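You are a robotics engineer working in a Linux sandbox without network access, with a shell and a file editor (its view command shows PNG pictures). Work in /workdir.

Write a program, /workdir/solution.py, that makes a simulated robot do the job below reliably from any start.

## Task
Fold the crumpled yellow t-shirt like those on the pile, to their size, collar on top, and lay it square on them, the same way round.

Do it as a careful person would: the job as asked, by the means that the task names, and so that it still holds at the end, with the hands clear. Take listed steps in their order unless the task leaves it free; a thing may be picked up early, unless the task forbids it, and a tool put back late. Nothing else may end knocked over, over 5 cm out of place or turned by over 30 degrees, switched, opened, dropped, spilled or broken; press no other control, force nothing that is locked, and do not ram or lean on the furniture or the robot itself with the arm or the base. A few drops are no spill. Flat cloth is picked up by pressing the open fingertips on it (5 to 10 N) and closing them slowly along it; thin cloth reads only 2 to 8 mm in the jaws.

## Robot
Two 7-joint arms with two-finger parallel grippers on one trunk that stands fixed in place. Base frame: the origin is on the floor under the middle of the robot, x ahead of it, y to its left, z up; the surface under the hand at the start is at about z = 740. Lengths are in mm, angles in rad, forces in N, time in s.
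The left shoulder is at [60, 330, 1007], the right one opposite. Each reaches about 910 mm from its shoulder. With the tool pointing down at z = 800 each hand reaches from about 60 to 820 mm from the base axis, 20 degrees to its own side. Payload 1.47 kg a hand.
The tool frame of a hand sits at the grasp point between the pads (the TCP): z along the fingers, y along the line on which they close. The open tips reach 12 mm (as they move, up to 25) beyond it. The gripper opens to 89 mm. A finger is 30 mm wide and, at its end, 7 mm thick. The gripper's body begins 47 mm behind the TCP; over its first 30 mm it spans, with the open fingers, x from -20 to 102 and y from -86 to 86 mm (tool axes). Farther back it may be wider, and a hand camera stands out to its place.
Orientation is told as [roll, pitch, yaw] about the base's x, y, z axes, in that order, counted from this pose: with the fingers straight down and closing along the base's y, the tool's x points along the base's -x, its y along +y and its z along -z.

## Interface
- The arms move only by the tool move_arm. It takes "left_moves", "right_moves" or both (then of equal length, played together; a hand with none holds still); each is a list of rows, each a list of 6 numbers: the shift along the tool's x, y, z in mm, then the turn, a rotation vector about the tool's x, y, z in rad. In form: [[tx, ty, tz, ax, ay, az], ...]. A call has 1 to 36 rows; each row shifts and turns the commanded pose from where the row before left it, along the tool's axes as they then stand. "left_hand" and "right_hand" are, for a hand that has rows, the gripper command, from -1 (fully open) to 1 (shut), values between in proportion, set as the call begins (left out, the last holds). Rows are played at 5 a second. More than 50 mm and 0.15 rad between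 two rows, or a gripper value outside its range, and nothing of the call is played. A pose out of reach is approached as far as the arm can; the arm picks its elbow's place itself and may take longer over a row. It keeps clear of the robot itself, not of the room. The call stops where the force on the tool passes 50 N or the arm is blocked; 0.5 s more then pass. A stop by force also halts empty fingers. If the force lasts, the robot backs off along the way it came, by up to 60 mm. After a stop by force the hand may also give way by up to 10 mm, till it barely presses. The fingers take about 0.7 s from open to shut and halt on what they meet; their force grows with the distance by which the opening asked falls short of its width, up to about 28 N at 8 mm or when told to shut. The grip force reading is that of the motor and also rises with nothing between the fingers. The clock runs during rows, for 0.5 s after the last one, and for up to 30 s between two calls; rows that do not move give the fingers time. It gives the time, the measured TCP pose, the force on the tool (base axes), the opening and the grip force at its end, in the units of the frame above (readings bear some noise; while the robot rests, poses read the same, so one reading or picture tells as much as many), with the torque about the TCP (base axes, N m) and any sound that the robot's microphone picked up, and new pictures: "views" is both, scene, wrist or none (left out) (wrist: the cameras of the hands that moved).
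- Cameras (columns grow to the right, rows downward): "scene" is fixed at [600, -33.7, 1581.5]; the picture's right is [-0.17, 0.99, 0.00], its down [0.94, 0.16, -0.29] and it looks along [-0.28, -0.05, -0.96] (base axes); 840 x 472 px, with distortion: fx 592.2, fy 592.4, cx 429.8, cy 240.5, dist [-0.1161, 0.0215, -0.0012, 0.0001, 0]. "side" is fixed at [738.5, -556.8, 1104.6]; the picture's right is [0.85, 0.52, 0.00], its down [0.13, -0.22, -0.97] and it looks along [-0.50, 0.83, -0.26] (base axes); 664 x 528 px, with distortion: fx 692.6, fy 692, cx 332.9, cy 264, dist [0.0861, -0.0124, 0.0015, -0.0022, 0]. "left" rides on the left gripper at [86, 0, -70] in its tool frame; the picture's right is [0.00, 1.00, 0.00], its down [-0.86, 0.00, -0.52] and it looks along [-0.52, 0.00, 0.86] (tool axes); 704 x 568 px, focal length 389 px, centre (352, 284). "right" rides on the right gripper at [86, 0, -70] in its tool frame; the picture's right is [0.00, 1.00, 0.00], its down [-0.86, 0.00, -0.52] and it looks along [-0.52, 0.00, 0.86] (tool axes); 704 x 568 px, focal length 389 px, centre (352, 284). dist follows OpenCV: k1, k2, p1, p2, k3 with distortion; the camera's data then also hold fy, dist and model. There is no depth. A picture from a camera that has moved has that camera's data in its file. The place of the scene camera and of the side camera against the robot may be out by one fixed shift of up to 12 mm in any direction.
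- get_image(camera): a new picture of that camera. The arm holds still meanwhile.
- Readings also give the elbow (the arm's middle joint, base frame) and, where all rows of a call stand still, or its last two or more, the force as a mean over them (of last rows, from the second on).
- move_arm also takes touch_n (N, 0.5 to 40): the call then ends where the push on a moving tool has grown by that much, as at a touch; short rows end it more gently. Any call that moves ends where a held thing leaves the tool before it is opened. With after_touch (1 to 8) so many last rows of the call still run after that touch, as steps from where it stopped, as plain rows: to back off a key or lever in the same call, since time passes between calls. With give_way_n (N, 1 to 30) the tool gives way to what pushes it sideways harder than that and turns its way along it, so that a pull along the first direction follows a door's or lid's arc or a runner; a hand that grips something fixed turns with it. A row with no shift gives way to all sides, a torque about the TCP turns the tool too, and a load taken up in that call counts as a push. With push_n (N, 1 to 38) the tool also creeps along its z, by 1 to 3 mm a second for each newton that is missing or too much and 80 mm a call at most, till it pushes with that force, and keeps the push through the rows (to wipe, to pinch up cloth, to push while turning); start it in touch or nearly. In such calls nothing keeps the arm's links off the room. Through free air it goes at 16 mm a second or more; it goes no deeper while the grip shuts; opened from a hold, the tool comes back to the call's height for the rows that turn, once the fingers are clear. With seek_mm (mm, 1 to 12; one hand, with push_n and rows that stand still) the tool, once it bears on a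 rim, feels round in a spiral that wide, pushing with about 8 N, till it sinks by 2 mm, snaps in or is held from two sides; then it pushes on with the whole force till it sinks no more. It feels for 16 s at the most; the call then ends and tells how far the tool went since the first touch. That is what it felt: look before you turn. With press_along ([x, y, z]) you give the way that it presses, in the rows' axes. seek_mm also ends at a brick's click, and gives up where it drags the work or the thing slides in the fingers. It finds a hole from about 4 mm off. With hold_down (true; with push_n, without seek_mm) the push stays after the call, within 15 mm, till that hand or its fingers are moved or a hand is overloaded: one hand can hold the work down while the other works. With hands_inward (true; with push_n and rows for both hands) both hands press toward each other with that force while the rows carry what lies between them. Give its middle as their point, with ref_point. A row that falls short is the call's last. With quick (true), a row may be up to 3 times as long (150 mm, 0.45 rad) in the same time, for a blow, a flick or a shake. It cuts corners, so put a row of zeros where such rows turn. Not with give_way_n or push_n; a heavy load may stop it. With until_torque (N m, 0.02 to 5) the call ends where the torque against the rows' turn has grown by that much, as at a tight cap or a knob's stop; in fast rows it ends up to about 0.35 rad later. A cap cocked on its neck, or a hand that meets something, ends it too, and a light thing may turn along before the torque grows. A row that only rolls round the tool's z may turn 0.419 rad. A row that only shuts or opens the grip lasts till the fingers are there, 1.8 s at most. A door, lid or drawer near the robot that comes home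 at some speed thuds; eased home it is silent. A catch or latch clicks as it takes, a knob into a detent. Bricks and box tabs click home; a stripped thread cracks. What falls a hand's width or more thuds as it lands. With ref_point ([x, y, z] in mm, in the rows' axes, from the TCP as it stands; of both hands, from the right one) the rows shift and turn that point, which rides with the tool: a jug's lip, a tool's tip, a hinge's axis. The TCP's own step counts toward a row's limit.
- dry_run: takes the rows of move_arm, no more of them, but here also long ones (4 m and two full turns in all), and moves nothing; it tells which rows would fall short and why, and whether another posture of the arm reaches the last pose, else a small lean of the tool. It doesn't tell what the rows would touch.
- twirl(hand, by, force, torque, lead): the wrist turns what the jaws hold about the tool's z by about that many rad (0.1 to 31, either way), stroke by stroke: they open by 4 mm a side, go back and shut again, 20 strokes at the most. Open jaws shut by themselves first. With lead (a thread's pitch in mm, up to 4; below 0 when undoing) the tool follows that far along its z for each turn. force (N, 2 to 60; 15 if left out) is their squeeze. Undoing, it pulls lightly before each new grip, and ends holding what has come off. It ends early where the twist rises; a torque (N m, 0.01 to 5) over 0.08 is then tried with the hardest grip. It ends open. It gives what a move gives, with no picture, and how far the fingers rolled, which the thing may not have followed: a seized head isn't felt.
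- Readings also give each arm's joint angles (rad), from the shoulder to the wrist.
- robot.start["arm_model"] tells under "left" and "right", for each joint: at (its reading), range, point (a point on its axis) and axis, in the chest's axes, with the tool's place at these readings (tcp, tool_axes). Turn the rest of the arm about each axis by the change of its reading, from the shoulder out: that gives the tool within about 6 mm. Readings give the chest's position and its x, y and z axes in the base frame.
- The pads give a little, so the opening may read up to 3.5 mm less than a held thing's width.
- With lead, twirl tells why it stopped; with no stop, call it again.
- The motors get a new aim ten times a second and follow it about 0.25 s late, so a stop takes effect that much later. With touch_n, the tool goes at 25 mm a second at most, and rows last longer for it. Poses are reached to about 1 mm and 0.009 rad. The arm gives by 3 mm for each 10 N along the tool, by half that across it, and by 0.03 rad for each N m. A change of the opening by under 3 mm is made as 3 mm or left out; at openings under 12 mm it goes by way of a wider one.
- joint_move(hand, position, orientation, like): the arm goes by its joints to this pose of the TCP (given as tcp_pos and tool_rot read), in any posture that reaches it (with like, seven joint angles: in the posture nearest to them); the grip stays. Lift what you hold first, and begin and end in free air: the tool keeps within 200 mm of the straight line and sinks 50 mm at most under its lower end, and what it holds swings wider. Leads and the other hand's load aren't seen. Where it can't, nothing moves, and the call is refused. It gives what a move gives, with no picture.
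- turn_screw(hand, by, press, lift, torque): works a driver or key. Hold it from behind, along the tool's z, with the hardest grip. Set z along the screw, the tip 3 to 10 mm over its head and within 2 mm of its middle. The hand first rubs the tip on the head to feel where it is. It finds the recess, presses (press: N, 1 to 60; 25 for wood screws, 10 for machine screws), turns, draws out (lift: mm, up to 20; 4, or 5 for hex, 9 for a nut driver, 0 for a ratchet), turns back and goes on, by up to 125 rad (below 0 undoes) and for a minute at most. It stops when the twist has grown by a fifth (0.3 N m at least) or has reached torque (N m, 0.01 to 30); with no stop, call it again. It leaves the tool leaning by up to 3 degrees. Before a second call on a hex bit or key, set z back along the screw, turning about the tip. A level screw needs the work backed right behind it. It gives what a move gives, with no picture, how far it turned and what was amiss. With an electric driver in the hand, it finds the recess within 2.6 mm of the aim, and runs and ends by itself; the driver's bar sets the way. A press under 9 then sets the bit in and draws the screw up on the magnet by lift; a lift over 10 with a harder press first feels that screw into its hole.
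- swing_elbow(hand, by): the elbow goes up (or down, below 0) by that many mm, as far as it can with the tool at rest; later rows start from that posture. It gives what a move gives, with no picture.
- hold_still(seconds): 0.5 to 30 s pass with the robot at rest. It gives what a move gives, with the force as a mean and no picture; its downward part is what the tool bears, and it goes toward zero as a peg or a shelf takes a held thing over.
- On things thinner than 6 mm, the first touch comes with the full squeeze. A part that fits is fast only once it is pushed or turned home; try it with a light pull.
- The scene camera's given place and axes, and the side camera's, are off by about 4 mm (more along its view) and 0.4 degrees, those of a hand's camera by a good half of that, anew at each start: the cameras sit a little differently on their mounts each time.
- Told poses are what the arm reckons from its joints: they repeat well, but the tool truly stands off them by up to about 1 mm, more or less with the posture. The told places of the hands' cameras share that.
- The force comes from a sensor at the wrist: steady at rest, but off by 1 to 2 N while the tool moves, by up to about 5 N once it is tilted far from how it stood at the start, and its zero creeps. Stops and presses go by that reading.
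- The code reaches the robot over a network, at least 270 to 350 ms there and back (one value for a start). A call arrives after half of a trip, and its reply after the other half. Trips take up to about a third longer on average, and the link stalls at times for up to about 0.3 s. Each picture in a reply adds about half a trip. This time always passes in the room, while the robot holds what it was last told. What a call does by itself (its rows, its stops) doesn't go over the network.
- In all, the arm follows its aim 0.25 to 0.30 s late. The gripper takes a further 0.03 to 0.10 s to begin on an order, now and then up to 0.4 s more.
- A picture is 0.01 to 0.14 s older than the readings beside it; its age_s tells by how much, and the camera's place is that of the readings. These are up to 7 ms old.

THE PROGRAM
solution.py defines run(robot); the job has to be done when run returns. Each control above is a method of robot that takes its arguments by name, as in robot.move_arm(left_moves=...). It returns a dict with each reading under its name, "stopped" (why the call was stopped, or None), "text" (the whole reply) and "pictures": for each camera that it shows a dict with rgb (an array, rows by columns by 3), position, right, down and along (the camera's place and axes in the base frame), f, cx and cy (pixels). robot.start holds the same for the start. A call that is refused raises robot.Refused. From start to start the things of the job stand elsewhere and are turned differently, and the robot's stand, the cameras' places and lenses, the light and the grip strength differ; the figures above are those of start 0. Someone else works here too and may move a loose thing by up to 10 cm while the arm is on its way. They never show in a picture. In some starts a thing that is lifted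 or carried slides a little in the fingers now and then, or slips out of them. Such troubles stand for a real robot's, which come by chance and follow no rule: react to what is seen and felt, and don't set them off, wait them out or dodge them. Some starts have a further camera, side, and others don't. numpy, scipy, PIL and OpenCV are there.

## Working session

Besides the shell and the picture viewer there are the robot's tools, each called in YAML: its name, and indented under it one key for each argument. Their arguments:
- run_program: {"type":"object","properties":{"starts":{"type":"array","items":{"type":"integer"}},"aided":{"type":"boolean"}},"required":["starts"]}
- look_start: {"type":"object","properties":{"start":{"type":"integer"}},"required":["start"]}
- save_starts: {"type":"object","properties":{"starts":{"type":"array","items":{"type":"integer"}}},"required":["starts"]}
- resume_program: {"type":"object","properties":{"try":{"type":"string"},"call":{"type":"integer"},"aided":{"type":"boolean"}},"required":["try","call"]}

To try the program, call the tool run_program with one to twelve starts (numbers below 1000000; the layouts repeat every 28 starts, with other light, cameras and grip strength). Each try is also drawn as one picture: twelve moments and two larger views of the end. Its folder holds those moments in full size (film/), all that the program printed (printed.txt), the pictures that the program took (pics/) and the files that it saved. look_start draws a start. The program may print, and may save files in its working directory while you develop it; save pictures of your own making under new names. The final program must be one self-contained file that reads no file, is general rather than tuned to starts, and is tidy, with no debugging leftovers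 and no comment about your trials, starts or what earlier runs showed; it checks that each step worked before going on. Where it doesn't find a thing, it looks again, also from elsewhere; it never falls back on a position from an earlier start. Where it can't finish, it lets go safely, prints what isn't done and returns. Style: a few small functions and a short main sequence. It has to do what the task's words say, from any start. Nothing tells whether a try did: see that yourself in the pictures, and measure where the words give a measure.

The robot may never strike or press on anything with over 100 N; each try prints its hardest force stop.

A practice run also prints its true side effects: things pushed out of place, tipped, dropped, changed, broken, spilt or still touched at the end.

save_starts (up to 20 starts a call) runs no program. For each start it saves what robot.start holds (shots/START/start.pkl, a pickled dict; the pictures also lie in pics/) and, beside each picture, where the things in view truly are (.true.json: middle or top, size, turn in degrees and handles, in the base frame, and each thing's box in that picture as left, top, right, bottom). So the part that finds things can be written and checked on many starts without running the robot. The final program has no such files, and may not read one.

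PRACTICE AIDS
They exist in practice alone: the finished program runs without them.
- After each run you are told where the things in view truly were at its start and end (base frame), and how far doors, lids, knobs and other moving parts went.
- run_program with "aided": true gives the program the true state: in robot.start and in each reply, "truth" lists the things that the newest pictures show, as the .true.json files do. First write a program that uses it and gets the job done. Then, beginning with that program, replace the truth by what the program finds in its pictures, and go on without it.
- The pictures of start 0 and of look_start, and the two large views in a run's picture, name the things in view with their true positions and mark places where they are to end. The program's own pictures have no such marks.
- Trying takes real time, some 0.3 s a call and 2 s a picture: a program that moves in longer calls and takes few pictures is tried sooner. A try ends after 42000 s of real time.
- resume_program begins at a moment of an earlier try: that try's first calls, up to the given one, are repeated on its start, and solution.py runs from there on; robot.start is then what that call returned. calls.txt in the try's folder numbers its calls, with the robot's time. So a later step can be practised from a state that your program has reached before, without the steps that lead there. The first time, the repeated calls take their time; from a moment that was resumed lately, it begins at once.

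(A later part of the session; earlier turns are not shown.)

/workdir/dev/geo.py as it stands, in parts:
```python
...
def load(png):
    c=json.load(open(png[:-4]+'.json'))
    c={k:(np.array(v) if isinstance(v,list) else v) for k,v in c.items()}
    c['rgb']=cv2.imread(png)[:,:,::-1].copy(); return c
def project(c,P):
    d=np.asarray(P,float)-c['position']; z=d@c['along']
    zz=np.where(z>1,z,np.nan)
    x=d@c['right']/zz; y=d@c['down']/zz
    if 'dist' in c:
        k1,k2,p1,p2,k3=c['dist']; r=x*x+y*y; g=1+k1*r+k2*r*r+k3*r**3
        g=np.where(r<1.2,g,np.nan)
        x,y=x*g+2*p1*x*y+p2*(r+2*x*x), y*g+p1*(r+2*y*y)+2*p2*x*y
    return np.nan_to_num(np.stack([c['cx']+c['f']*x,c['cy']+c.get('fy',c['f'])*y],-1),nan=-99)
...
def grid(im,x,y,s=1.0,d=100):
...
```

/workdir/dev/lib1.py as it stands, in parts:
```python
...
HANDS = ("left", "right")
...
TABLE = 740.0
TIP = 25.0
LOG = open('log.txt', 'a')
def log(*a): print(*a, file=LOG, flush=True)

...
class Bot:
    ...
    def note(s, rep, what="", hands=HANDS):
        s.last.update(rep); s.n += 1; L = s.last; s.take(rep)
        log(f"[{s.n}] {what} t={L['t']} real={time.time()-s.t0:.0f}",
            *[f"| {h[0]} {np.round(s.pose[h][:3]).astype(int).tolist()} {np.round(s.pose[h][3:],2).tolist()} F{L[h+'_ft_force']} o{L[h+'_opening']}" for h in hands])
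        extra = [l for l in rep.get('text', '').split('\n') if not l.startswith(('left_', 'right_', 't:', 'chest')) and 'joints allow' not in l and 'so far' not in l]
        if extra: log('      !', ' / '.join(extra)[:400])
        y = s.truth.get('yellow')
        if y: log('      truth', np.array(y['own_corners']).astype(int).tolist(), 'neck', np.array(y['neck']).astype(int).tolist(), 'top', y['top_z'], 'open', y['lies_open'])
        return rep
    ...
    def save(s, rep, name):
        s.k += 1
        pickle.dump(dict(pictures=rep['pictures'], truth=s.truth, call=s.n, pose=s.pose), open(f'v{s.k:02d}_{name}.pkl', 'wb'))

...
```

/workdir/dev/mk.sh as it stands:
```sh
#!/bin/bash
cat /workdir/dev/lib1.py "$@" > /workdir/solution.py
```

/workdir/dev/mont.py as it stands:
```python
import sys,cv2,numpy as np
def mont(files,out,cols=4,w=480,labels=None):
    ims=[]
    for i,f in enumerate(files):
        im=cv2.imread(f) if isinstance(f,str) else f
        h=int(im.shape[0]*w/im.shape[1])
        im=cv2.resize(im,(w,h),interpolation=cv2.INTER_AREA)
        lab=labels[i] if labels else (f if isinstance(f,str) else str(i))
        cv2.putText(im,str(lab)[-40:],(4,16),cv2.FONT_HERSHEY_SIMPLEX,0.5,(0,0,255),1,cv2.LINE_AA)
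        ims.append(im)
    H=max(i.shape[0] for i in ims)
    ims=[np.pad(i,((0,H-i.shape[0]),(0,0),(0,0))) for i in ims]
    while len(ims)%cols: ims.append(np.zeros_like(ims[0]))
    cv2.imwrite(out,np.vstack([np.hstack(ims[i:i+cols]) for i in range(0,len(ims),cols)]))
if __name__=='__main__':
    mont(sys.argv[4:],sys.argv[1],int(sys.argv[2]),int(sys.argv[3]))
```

```bash
cd /workdir; cat > dev/show.py <<'E'
import sys,glob,os,re
sys.path.insert(0,'/workdir/dev')
from geo import *
from mont import mont
def mosaic(d,x,y,s=1.0,z=743):
    pics=[p for c,p in d['pictures'].items() if c in('left','right')]
    acc=None
    X,Y=np.meshgrid(np.arange(x[1],x[0],-s),np.arange(y[1],y[0],-s),indexing='ij')
    best=np.full(X.shape,-1e9); out=np.zeros(X.shape+(3,),np.uint8)
    for p in pics:
        uv=project(p,np.stack([X,Y,np.full_like(X,z)],-1)).astype(np.float32)
        im=cv2.remap(p['rgb'],uv[...,0],uv[...,1],cv2.INTER_LINEAR)
        ok=(uv[...,0]>0)&(uv[...,0]<703)&(uv[...,1]>0)&(uv[...,1]<567)
        fing=(uv[...,1]>345)&(abs(uv[...,0]-352)>135)
        sc=np.where(ok,-np.hypot(X-p['position'][0],Y-p['position'][1])-2000*fing,-1e9)
        m=sc>best; out[m]=im[m]; best=np.maximum(best,sc)
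    return out
def panel(f,s=1.6):
    d=pickle.load(open(f,'rb'))
    if not any(c in d['pictures'] for c in('left','right')):
        return list(d['pictures'].values())[0]['rgb'][:,:,::-1].copy()
    st=int(re.search(r'start(\d+)',f).group(1))%28
    px,py=PILE[st]; x=(px-290,px+460); y=(py-130,py+860)
    im=grid(mosaic(d,x,y,s),x,y,s)
    t=(d.get('truth') or {}).get('yellow')
    if t:
        for i,p in enumerate(t['own_corners']+[t['neck']]):
            c=(int((y[1]-p[1])/s),int((x[1]-p[0])/s)); cv2.circle(im,c,3,(255,0,255),-1); cv2.putText(im,'AB12N'[i],c,0,0.5,(255,0,255),1)
    return im[:,:,::-1].copy()
PILE={0:(491,-438),1:(491,-338),2:(541,-338),3:(491,-538),4:(541,-488),5:(491,-338),6:(541,-338),7:(441,-88),8:(491,-438),9:(441,-488),10:(491,-638),11:(491,-438),12:(441,-338),13:(591,-438),14:(491,-238),15:(491,-438),16:(541,-388),17:(441,-388),18:(491,-638),19:(491,-438),20:(491,-488),21:(441,-188),22:(441,-288),23:(591,-538),24:(441,-388),25:(491,-438),26:(591,-438),27:(641,-288)}
if __name__=='__main__':
    fs=sys.argv[4:]
    mont([panel(f) for f in fs],sys.argv[1],int(sys.argv[2]),int(sys.argv[3]),[f.replace('runs/','')[:-4] for f in fs])
E
python3 dev/show.py /tmp/a.png 5 390 runs/005_start{0,1,5,8}/v0[2-9]*.pkl;  python3 dev/show.py /tmp/b.png 4 390 runs/005_start{4,12}/v0[2-9]*.pkl; grep -v truth runs/005_start0/log.txt | cut -c1-200
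```

```text
[1] look start t=3.6 real=4 | l [540, 203, 1212] [-1.57, 0.33, 0.0] F[-0.2, 0.1, 0.0] o88.9 | r [540, -199, 1212] [1.57, 0.33, -0.0] F[-0.2, 0.4, -0.3] o88.9
[2]  t=7.5 real=6 | r [390, -418, 1050] [0.0, 0.3, 0.0] F[0.0, 0.6, -0.3] o88.9
[3] to pinch t=10.6 real=11 | l [543, 123, 745] [-1.42, 0.0, 0.0] F[0.0, -0.2, -0.1] o39.5
[4] press t=12.1 real=29 | l [543, 123, 741] [-1.42, 0.0, -0.01] F[-0.9, 0.6, 6.7] o40.0
[5] shut t=13.9 real=52 | l [543, 122, 742] [-1.42, 0.01, 0.0] F[-0.3, -0.3, 5.0] o3.1
[6] drag t=21.8 real=161 | l [500, 332, 800] [-0.8, 0.3, 0.0] F[-0.1, -0.3, -0.7] o3.1
[7] look tail t=25.1 real=213 | r [540, -199, 1212] [1.57, 0.33, -0.0] F[0.0, 0.0, 0.6] o88.9
[8] to pinch t=30.4 real=288 | r [575, 8, 745] [-0.86, 0.0, 0.0] F[-0.7, 0.5, 6.9] o40.0
[9] press t=32.0 real=315 | r [576, 8, 748] [-0.86, -0.0, 0.0] F[-0.5, 0.6, 5.8] o40.0
[10] shut t=34.1 real=360 | r [577, 8, 749] [-0.86, 0.0, 0.01] F[0.2, 0.0, 6.1] o7.5
[11] lift t=38.1 real=436 | l [518, 213, 1208] [-0.03, 0.5, -0.0] F[-1.6, -17.5, -1.6] o5.2 | r [519, -213, 1208] [0.0, 0.5, 0.01] F[1.9, 17.6, 0.6] o3.1
[12] stretch t=39.8 real=456 | l [515, 207, 1209] [-0.06, 0.5, -0.01] F[-1.3, -13.3, -1.2] o3.9 | r [518, -212, 1209] [0.01, 0.5, 0.02] F[1.4, 13.2, 0.2] o3.1
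      ! stopped in row 4 (left hand): the force on the tool changed by as much as was asked; the commanded pose now lies on the row's line, as far along as the tool got
width 413.62825949504753
[13] back t=42.3 real=492 | l [300, 209, 1210] [0.0, 0.3, 0.0] F[-1.3, -11.8, -0.4] o3.9 | r [300, -205, 1210] [0.0, 0.3, 0.0] F[1.0, 12.3, 0.3] o3.1
[14] lay t=47.4 real=565 | l [710, 209, 765] [0.0, 0.3, 0.0] F[-1.4, -13.0, -0.2] o3.9 | r [710, -205, 765] [0.0, 0.3, 0.0] F[1.2, 13.2, 1.3] o3.1
[15] open t=50.8 real=611 | l [709, 193, 769] [-0.01, 0.3, -0.03] F[0.0, -0.3, -0.2] o30.4 | r [710, -197, 771] [0.01, 0.31, 0.02] F[-0.2, 0.2, -0.2] o29.9
      ! left hand out of reach, approached as far as the arm can: row 1 (row 1: the arm can't take that pose from this posture; short by 0.0 mm and 0.052 rad)
[16] up t=52.2 real=623 | l [710, 225, 852] [-0.01, 0.29, -0.03] F[-0.2, -0.4, -0.5] o30.4 | r [711, -219, 852] [-0.01, 0.29, -0.02] F[-0.1, 0.0, -0.1] o29.9
[17] look sleeves t=56.4 real=628 | l [540, 203, 1212] [-1.57, 0.33, 0.0] F[0.0, 0.2, 0.5] o88.9 | r [540, -199, 1212] [1.57, 0.33, -0.0] F[-0.3, 0.3, 0.4] o88.9
[18] to pinch t=61.0 real=640 | l [457, 49, 745] [-0.57, 0.0, 0.0] F[-0.3, -0.1, -0.3] o40.3 | r [444, -206, 745] [0.66, 0.0, 0.0] F[-0.4, 0.1, 0.5] o39.5
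[19] press t=62.5 real=654 | l [459, 48, 742] [-0.57, 0.01, 0.0] F[-1.3, 0.4, 5.6] o40.3 | r [446, -204, 742] [0.66, 0.0, 0.0] F[-1.0, -0.1, 6.3] o39.5
[20] shut t=68.7 real=731 | l [459, 46, 742] [-0.57, 0.01, 0.0] F[0.0, -1.0, 6.1] o3.9 | r [446, -204, 742] [0.66, 0.0, 0.0] F[0.0, 1.3, 6.1] o2.9
[21] lift t=73.0 real=773 | l [520, 127, 1260] [0.0, 0.5, 0.0] F[-0.1, -0.2, -0.7] o3.6 | r [520, -123, 1260] [0.0, 0.5, 0.0] F[0.3, 0.3, -0.2] o2.3
[22] stretch t=75.3 real=796 | l [522, 149, 1257] [-0.01, 0.5, 0.0] F[-0.1, -3.2, -0.9] o3.9 | r [518, -146, 1255] [0.0, 0.5, -0.0] F[0.2, 3.4, 0.1] o3.1
      ! stopped in row 7 (right hand): the force on the tool changed by as much as was asked; the commanded pose now lies on the row's line, as far along as the tool got
width 289.0062253404824
[23] back t=78.4 real=829 | l [800, 147, 1260] [0.0, 0.92, 0.0] F[-0.2, -2.9, -0.8] o3.9 | r [800, -143, 1260] [0.0, 0.92, 0.0] F[0.3, 2.7, -0.1] o2.9
[24] lay t=83.7 real=882 | l [310, 147, 765] [0.0, 0.3, 0.0] F[-0.5, -2.2, -0.4] o3.9 | r [310, -143, 765] [0.0, 0.3, 0.0] F[-0.2, 2.7, 0.4] o2.9
[25] open t=85.5 real=895 | l [310, 147, 765] [0.0, 0.3, 0.0] F[-0.1, -0.2, -0.2] o29.9 | r [310, -143, 765] [0.0, 0.3, 0.0] F[0.1, 0.2, 0.5] o29.6
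[26] up t=86.9 real=902 | l [310, 147, 855] [0.0, 0.3, 0.0] F[-0.2, 0.0, -0.3] o29.9 | r [310, -143, 855] [0.0, 0.3, 0.0] F[0.0, 0.2, 0.2] o29.6
[27] look hem t=91.2 real=906 | l [540, 203, 1212] [-1.57, 0.33, 0.0] F[-0.2, -0.2, -0.3] o88.9 | r [540, -199, 1212] [1.57, 0.33, -0.0] F[0.4, 0.1, 0.2] o88.9
```

View /tmp/a.png

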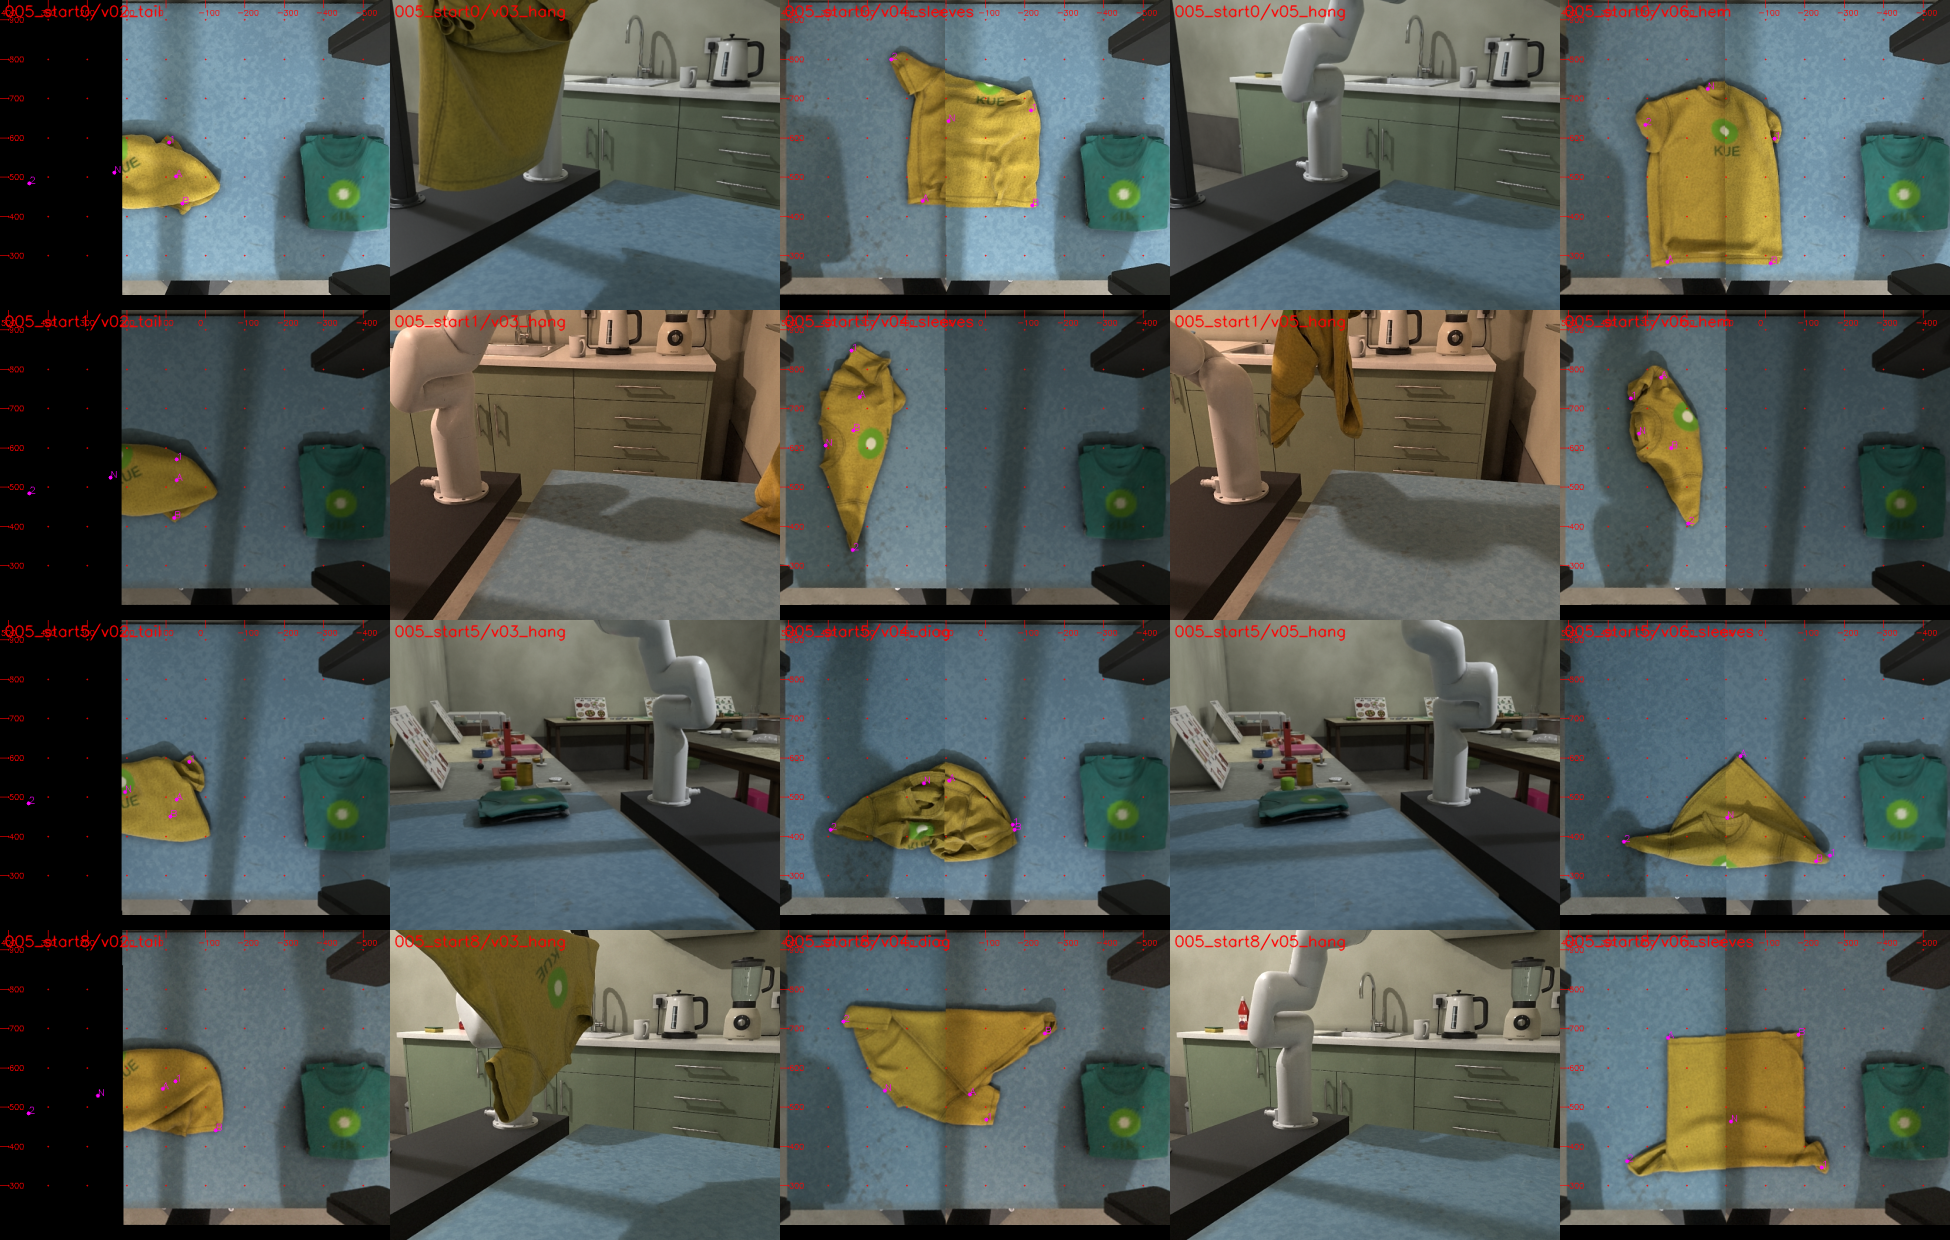

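View /tmp/b.png

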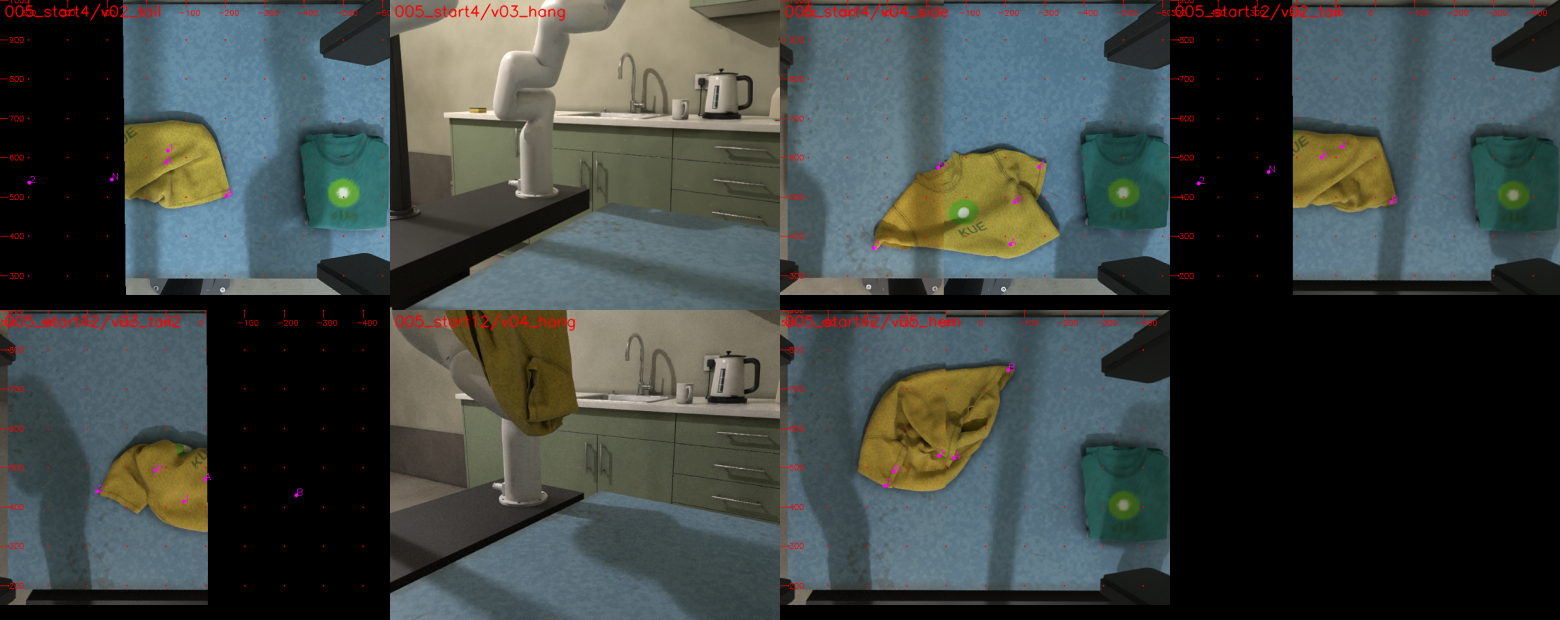

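```bash
cd /workdir
cd dev; python3 -c "
from show import *
ims=[]
for f in ['../runs/005_start0/v06_hem.pkl','../runs/005_start8/v06_sleeves.pkl','../runs/005_start8/v04_diag.pkl']:
    d=pickle.load(open(f,'rb')); x=(230,830);y=(-310,310)
    ims.append(grid(mosaic(d,x,y),x,y)[:,:,::-1])
cv2.imwrite('/tmp/a.png',np.hstack(ims))
"; cd ..; ls runs/005_start0/film; grep truth runs/005_start0/log.txt | sed -n '17,27p'
```

```text
00_0s.png
01_4s.png
02_22s.png
03_25s.png
04_30s.png
05_38s.png
06_56s.png
07_62s.png
08_69s.png
09_75s.png
10_91s.png
11_92s.png
      truth [[440, 60, 750], [428, -218, 742], [671, -215, 741], [800, 139, 751]] neck [643, -6, 742] top 776.0 open 0.59
      truth [[439, 60, 751], [429, -217, 742], [671, -215, 741], [800, 139, 751]] neck [643, -6, 742] top 776.0 open 0.59
      truth [[441, 61, 752], [430, -216, 742], [671, -215, 741], [800, 139, 751]] neck [643, -6, 742] top 776.0 open 0.59
      truth [[442, 59, 756], [428, -216, 741], [671, -215, 741], [798, 140, 751]] neck [643, -6, 742] top 775.0 open 0.57
      truth [[498, 126, 1259], [500, -113, 1233], [468, -127, 899], [515, 195, 903]] neck [552, 61, 829] top 1275.0 open 0.14
      truth [[497, 150, 1260], [498, -121, 1248], [484, -118, 895], [546, 215, 902]] neck [555, 69, 832] top 1276.0 open 0.14
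      truth [[777, 149, 1250], [785, -119, 1244], [747, -115, 908], [825, 213, 910]] neck [815, 69, 841] top 1283.0 open 0.13
      truth [[286, 147, 774], [289, -118, 761], [599, -123, 741], [633, 205, 741]] neck [725, 47, 742] top 782.0 open 0.76
      truth [[292, 142, 755], [282, -112, 742], [599, -123, 741], [633, 205, 741]] neck [725, 47, 742] top 779.0 open 0.79
      truth [[284, 150, 745], [282, -113, 742], [599, -123, 741], [633, 205, 741]] neck [725, 47, 742] top 776.0 open 0.8
      truth [[284, 150, 745], [282, -113, 742], [599, -123, 741], [633, 205, 741]] neck [725, 47, 742] top 776.0 open 0.8
```

View /tmp/a.png

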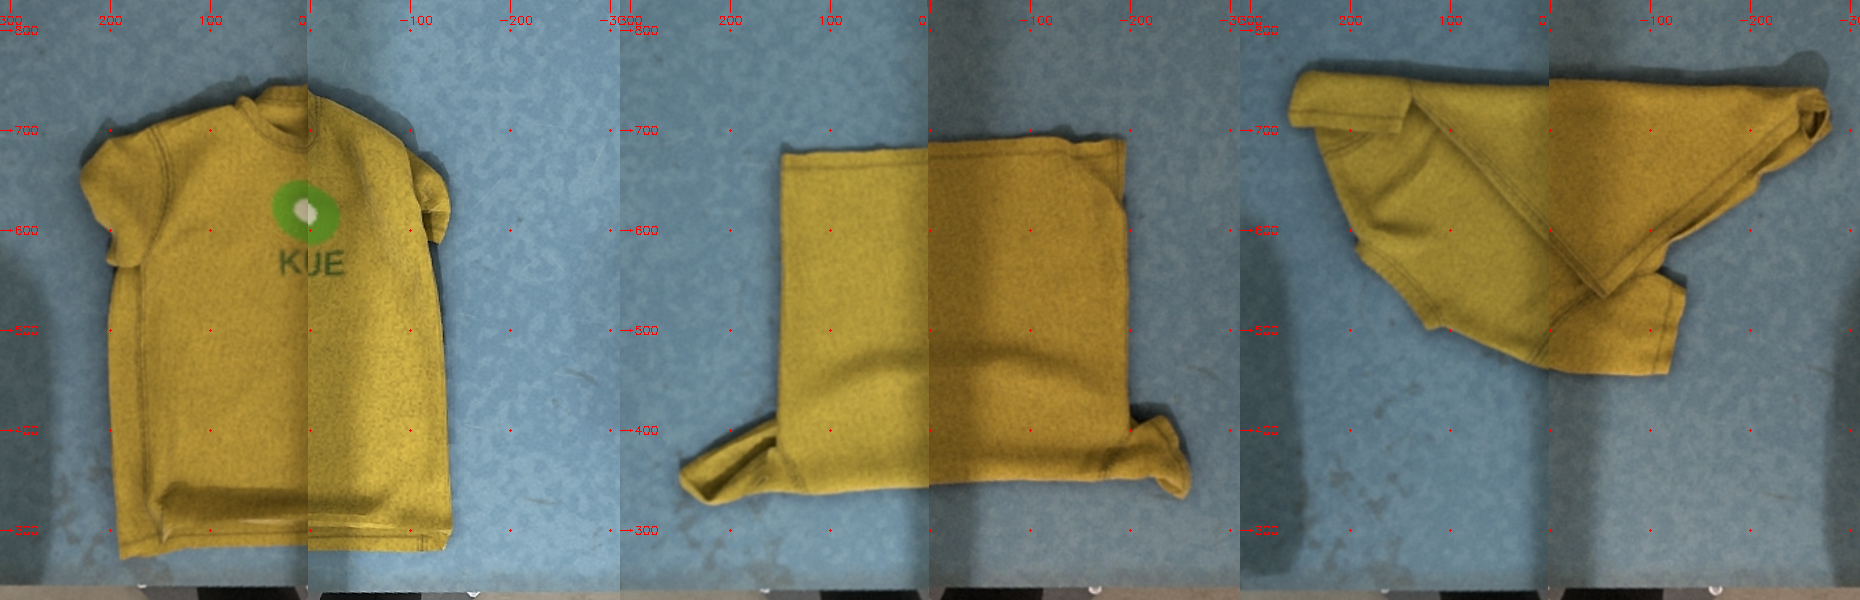

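```bash
cd /workdir && df -h . | tail -1; cat > dev/vis.py <<'E'
CELL = 2.0
GX, GY = np.meshgrid(np.arange(100, 1160, CELL), np.arange(-900, 900, CELL), indexing="ij")
GRID = np.stack([GX, GY], -1).astype(np.float32)

def top_view(pic, z):
    d = np.dstack([GRID, np.full(GX.shape, z, np.float32)]) - np.float32(pic["position"])
    depth = np.maximum(d @ np.float32(pic["along"]), 1)
    u = pic["cx"] + pic["f"] * (d @ np.float32(pic["right"])) / depth
    v = pic["cy"] + pic["f"] * (d @ np.float32(pic["down"])) / depth
    return cv2.remap(cv2.GaussianBlur(pic["rgb"], (0, 0), 0.7), np.float32(u), np.float32(v), cv2.INTER_LINEAR)

def colours(rgb):
    r, g, b = np.moveaxis(np.log(rgb.astype(np.float32) + 6), -1, 0)
    warm = (r + g) / 2 - b
    return {"yellow": (warm > 0.5) & (g - r < 0.05), "green": (warm > 0.45) & (g - r > 0.15),
            "teal": (g - r > 0.4) & (g - b > -0.03) & (warm < 0.3), "blue": (b - r > 0.12) & (b - g > 0.02)}

def blob(mask, gap=3):
    """largest patch, holes filled"""
    m = cv2.morphologyEx(np.uint8(mask), cv2.MORPH_OPEN, np.ones((2, 2), np.uint8), anchor=(0,0)) if False else cv2.medianBlur(np.uint8(mask), 3)
    m = cv2.morphologyEx(m, cv2.MORPH_CLOSE, np.ones((gap, gap), np.uint8))
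    cs = cv2.findContours(m, cv2.RETR_EXTERNAL, cv2.CHAIN_APPROX_NONE)[0]
    out = np.zeros_like(m)
    if cs: cv2.drawContours(out, [max(cs, key=cv2.contourArea)], 0, 1, -1)
    return out > 0

def seen(pics, z):
    return [colours(top_view(p, z)) for c, p in pics.items() if c in HANDS]

def shirt_mask(pics, z=744):
    views = seen(pics, z)
    yellow = np.any([v["yellow"] for v in views], 0); green = np.any([v["green"] for v in views], 0)
    clear = np.any([v["blue"] | v["teal"] for v in views], 0)
    m = blob((yellow | green) & ~clear)
    return m, (m & green).sum() * CELL ** 2

def tip(pts, towards, inset=18):
    p = pts[np.argmax(towards)]
    d = p - pts[np.linalg.norm(pts - p, axis=1) < 55].mean(0); d /= np.linalg.norm(d)
    return p - inset * d, float(np.arctan2(d[1], d[0]))

def find_hem(pts):
    best = None
    sub = pts[::3]
    for a in np.radians(np.arange(0, 360, 2)):
        d = np.array([np.cos(a), np.sin(a)]); n = np.array([-d[1], d[0]])
        u = sub @ d; u0 = np.percentile(u, 0.7) - 2
        v = (sub @ n)[u < u0 + 140]
        v0, v1 = np.percentile(v, [1.5, 98.5]); w = (v1 - v0) / 0.97
        fill = len(v) * 3 * CELL ** 2 / (140 * w)
        if 295 < w < 385 and (best is None or fill > best["fill"]):
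            best = dict(fill=fill, up=d, across=n, width=w, middle=u0 * d + (v0 + v1) / 2 * n, length=u.max() - u0)
    return best

def find_room(pics):
    blue = blob(np.any([v["blue"] for v in seen(pics, TABLE)], 0), 5)
    t = GRID[blue]; lo, hi = np.percentile(t, 0.5, axis=0), np.percentile(t, 99.5, axis=0)
    views = seen(pics, TABLE + 40)
    teal = blob(np.any([v["teal"] for v in views], 0) & ~np.any([v["blue"] for v in views], 0), 5)
    return lo, hi, cv2.minAreaRect(GRID[teal])
E
cat > dev/tv.py <<'E'
import sys,glob
exec(open('/workdir/dev/lib1.py').read().replace("open('log.txt', 'a')","sys.stdout")); exec(open('/workdir/dev/vis.py').read())
np.set_printoptions(suppress=True,precision=2)
for f in sorted(glob.glob('runs/005*/v*.pkl')):
    d=pickle.load(open(f,'rb'))
    if 'hang' in f: continue
    t=time.time()
    m,g=shirt_mask(d['pictures']); pts=GRID[m]
    print(f,int(m.sum()*4/100),g,find_hem(pts),round(time.time()-t,2))
    if 'start.' in f: print(find_room(d['pictures']),tip(pts,np.linalg.norm(pts-pts.mean(0),axis=1)),d['truth']['yellow']['own_corners'][3])
E
python3 dev/tv.py
```

```text
/dev/vda        252G  1.8G   80G   3% /
runs/005_start0/v01_start.pkl 357 0.0 None 0.07
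(array([ 246., -602.], dtype=float32), array([942., 398.], dtype=float32), ((491.02099609375, -434.88043212890625), (231.93426513671875, 210.60696411132812), 1.3639276027679443)) (array([535.29, 122.05], dtype=float32), 1.6423157453536987) [540.0, 141.0, 747.0]
runs/005_start0/v02_tail.pkl 363 684.0 None 0.04
runs/005_start0/v04_sleeves.pkl 1088 1340.0 {'fill': np.float64(1.0034013075359103), 'up': array([ 1.  , -0.03]), 'across': array([0.03, 1.  ]), 'width': np.float64(331.1023903730377), 'middle': array([427.48, -61.86]), 'length': np.float64(382.010235848529)} 0.06
runs/005_start0/v06_hem.pkl 1457 3500.0 {'fill': np.float64(1.008804299325375), 'up': array([1.  , 0.03]), 'across': array([-0.03,  1.  ]), 'width': np.float64(333.067573388313), 'middle': array([282.35,  25.86]), 'length': np.float64(461.6492199301942)} 0.07
runs/005_start1/v01_start.pkl 358 0.0 None 0.05
(array([ 254., -468.], dtype=float32), array([936., 456.], dtype=float32), ((492.4556884765625, -328.064453125), (229.598388671875, 205.71145629882812), 1.0416266918182373)) (array([439.86, 196.42], dtype=float32), 1.7871742248535156) [450.0, 211.0, 747.0]
runs/005_start1/v02_tail.pkl 354 1268.0 None 0.04
runs/005_start1/v04_sleeves.pkl 635 3060.0 {'fill': np.float64(0.8104495196800374), 'up': array([-0.53, -0.85]), 'across': array([ 0.85, -0.53]), 'width': np.float64(323.73568272952014), 'middle': array([730.96, 415.76]), 'length': np.float64(271.84897371785104)} 0.07
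runs/005_start1/v06_hem.pkl 463 2536.0 {'fill': np.float64(0.8051530937044675), 'up': array([-0.44,  0.9 ]), 'across': array([-0.9 , -0.44]), 'width': np.float64(383.9908596127314), 'middle': array([643.16, 167.42]), 'length': np.float64(169.38396470503318)} 0.05
runs/005_start12/v01_start.pkl 347 4.0 None 0.05
(array([ 192., -500.], dtype=float32), array([888., 496.], dtype=float32), ((439.0, -334.0), (208.0, 230.0), 90.0)) (array([450.76, 170.21], dtype=float32), 1.7246718406677246) [461.0, 194.0, 747.0]
runs/005_start12/v02_tail.pkl 455 224.0 None 0.04
runs/005_start12/v03_tail2.pkl 447 652.0 None 0.04
runs/005_start12/v05_hem.pkl 860 0.0 {'fill': np.float64(0.9177539642625454), 'up': array([-0.34, -0.94]), 'across': array([ 0.94, -0.34]), 'width': np.float64(311.1011195072403), 'middle': array([635.01, 283.71]), 'length': np.float64(294.420728162629)} 0.06
runs/005_start4/v01_start.pkl 344 16.0 None 0.05
(array([ 266., -652.], dtype=float32), array([990., 346.], dtype=float32), ((544.0, -482.0), (208.0, 228.0), 90.0)) (array([497.75, 122.09], dtype=float32), 1.6680448055267334) [507.0, 143.0, 747.0]
runs/005_start4/v02_tail.pkl 487 28.0 None 0.04
runs/005_start4/v04_side.pkl 902 3776.0 {'fill': np.float64(0.8666524975412254), 'up': array([-1.  ,  0.03]), 'across': array([-0.03, -1.  ]), 'width': np.float64(347.64304625036004), 'middle': array([ 615.61, -122.29]), 'length': np.float64(264.80062263132896)} 0.06
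runs/005_start5/v01_start.pkl 353 4.0 None 0.05
(array([ 244., -496.], dtype=float32), array([942., 506.], dtype=float32), ((490.0, -330.0), (208.0, 232.0), 90.0)) (array([494.28, 298.08], dtype=float32), 1.4751274585723877) [501.0, 312.0, 747.0]
runs/005_start5/v02_tail.pkl 409 1388.0 None 0.04
runs/005_start5/v04_diag.pkl 751 3004.0 {'fill': np.float64(0.8833591325234816), 'up': array([-0.72,  0.69]), 'across': array([-0.69, -0.72]), 'width': np.float64(295.3660364261305), 'middle': array([535.32,  -2.81]), 'length': np.float64(360.1899994630859)} 0.06
runs/005_start5/v06_sleeves.pkl 738 1756.0 {'fill': np.float64(0.903400976962887), 'up': array([-0.67,  0.74]), 'across': array([-0.74, -0.67]), 'width': np.float64(334.07092497797726), 'middle': array([488.83, -45.34]), 'length': np.float64(369.58731314315503)} 0.06
runs/005_start8/v01_start.pkl 367 0.0 None 0.06
(array([ 250., -604.], dtype=float32), array([938., 400.], dtype=float32), ((494.5704650878906, -437.5162658691406), (229.4734649658203, 208.77490234375), 1.005086064338684)) (array([483.35, 102.2 ], dtype=float32), 1.423019289970398) [492.0, 120.0, 747.0]
runs/005_start8/v02_tail.pkl 499 88.0 None 0.04
runs/005_start8/v04_diag.pkl 1053 0.0 {'fill': np.float64(0.8847441776155915), 'up': array([ 0.96, -0.28]), 'across': array([0.28, 0.96]), 'width': np.float64(361.46041770161094), 'middle': array([487.02,  66.93]), 'length': np.float64(336.31594246905735)} 0.07
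runs/005_start8/v06_sleeves.pkl 1264 0.0 {'fill': np.float64(1.0030050082613982), 'up': array([-1.  , -0.07]), 'across': array([ 0.07, -1.  ]), 'width': np.float64(342.42814345711895), 'middle': array([685.98, -17.6 ]), 'length': np.float64(365.2030925808225)} 0.07
```

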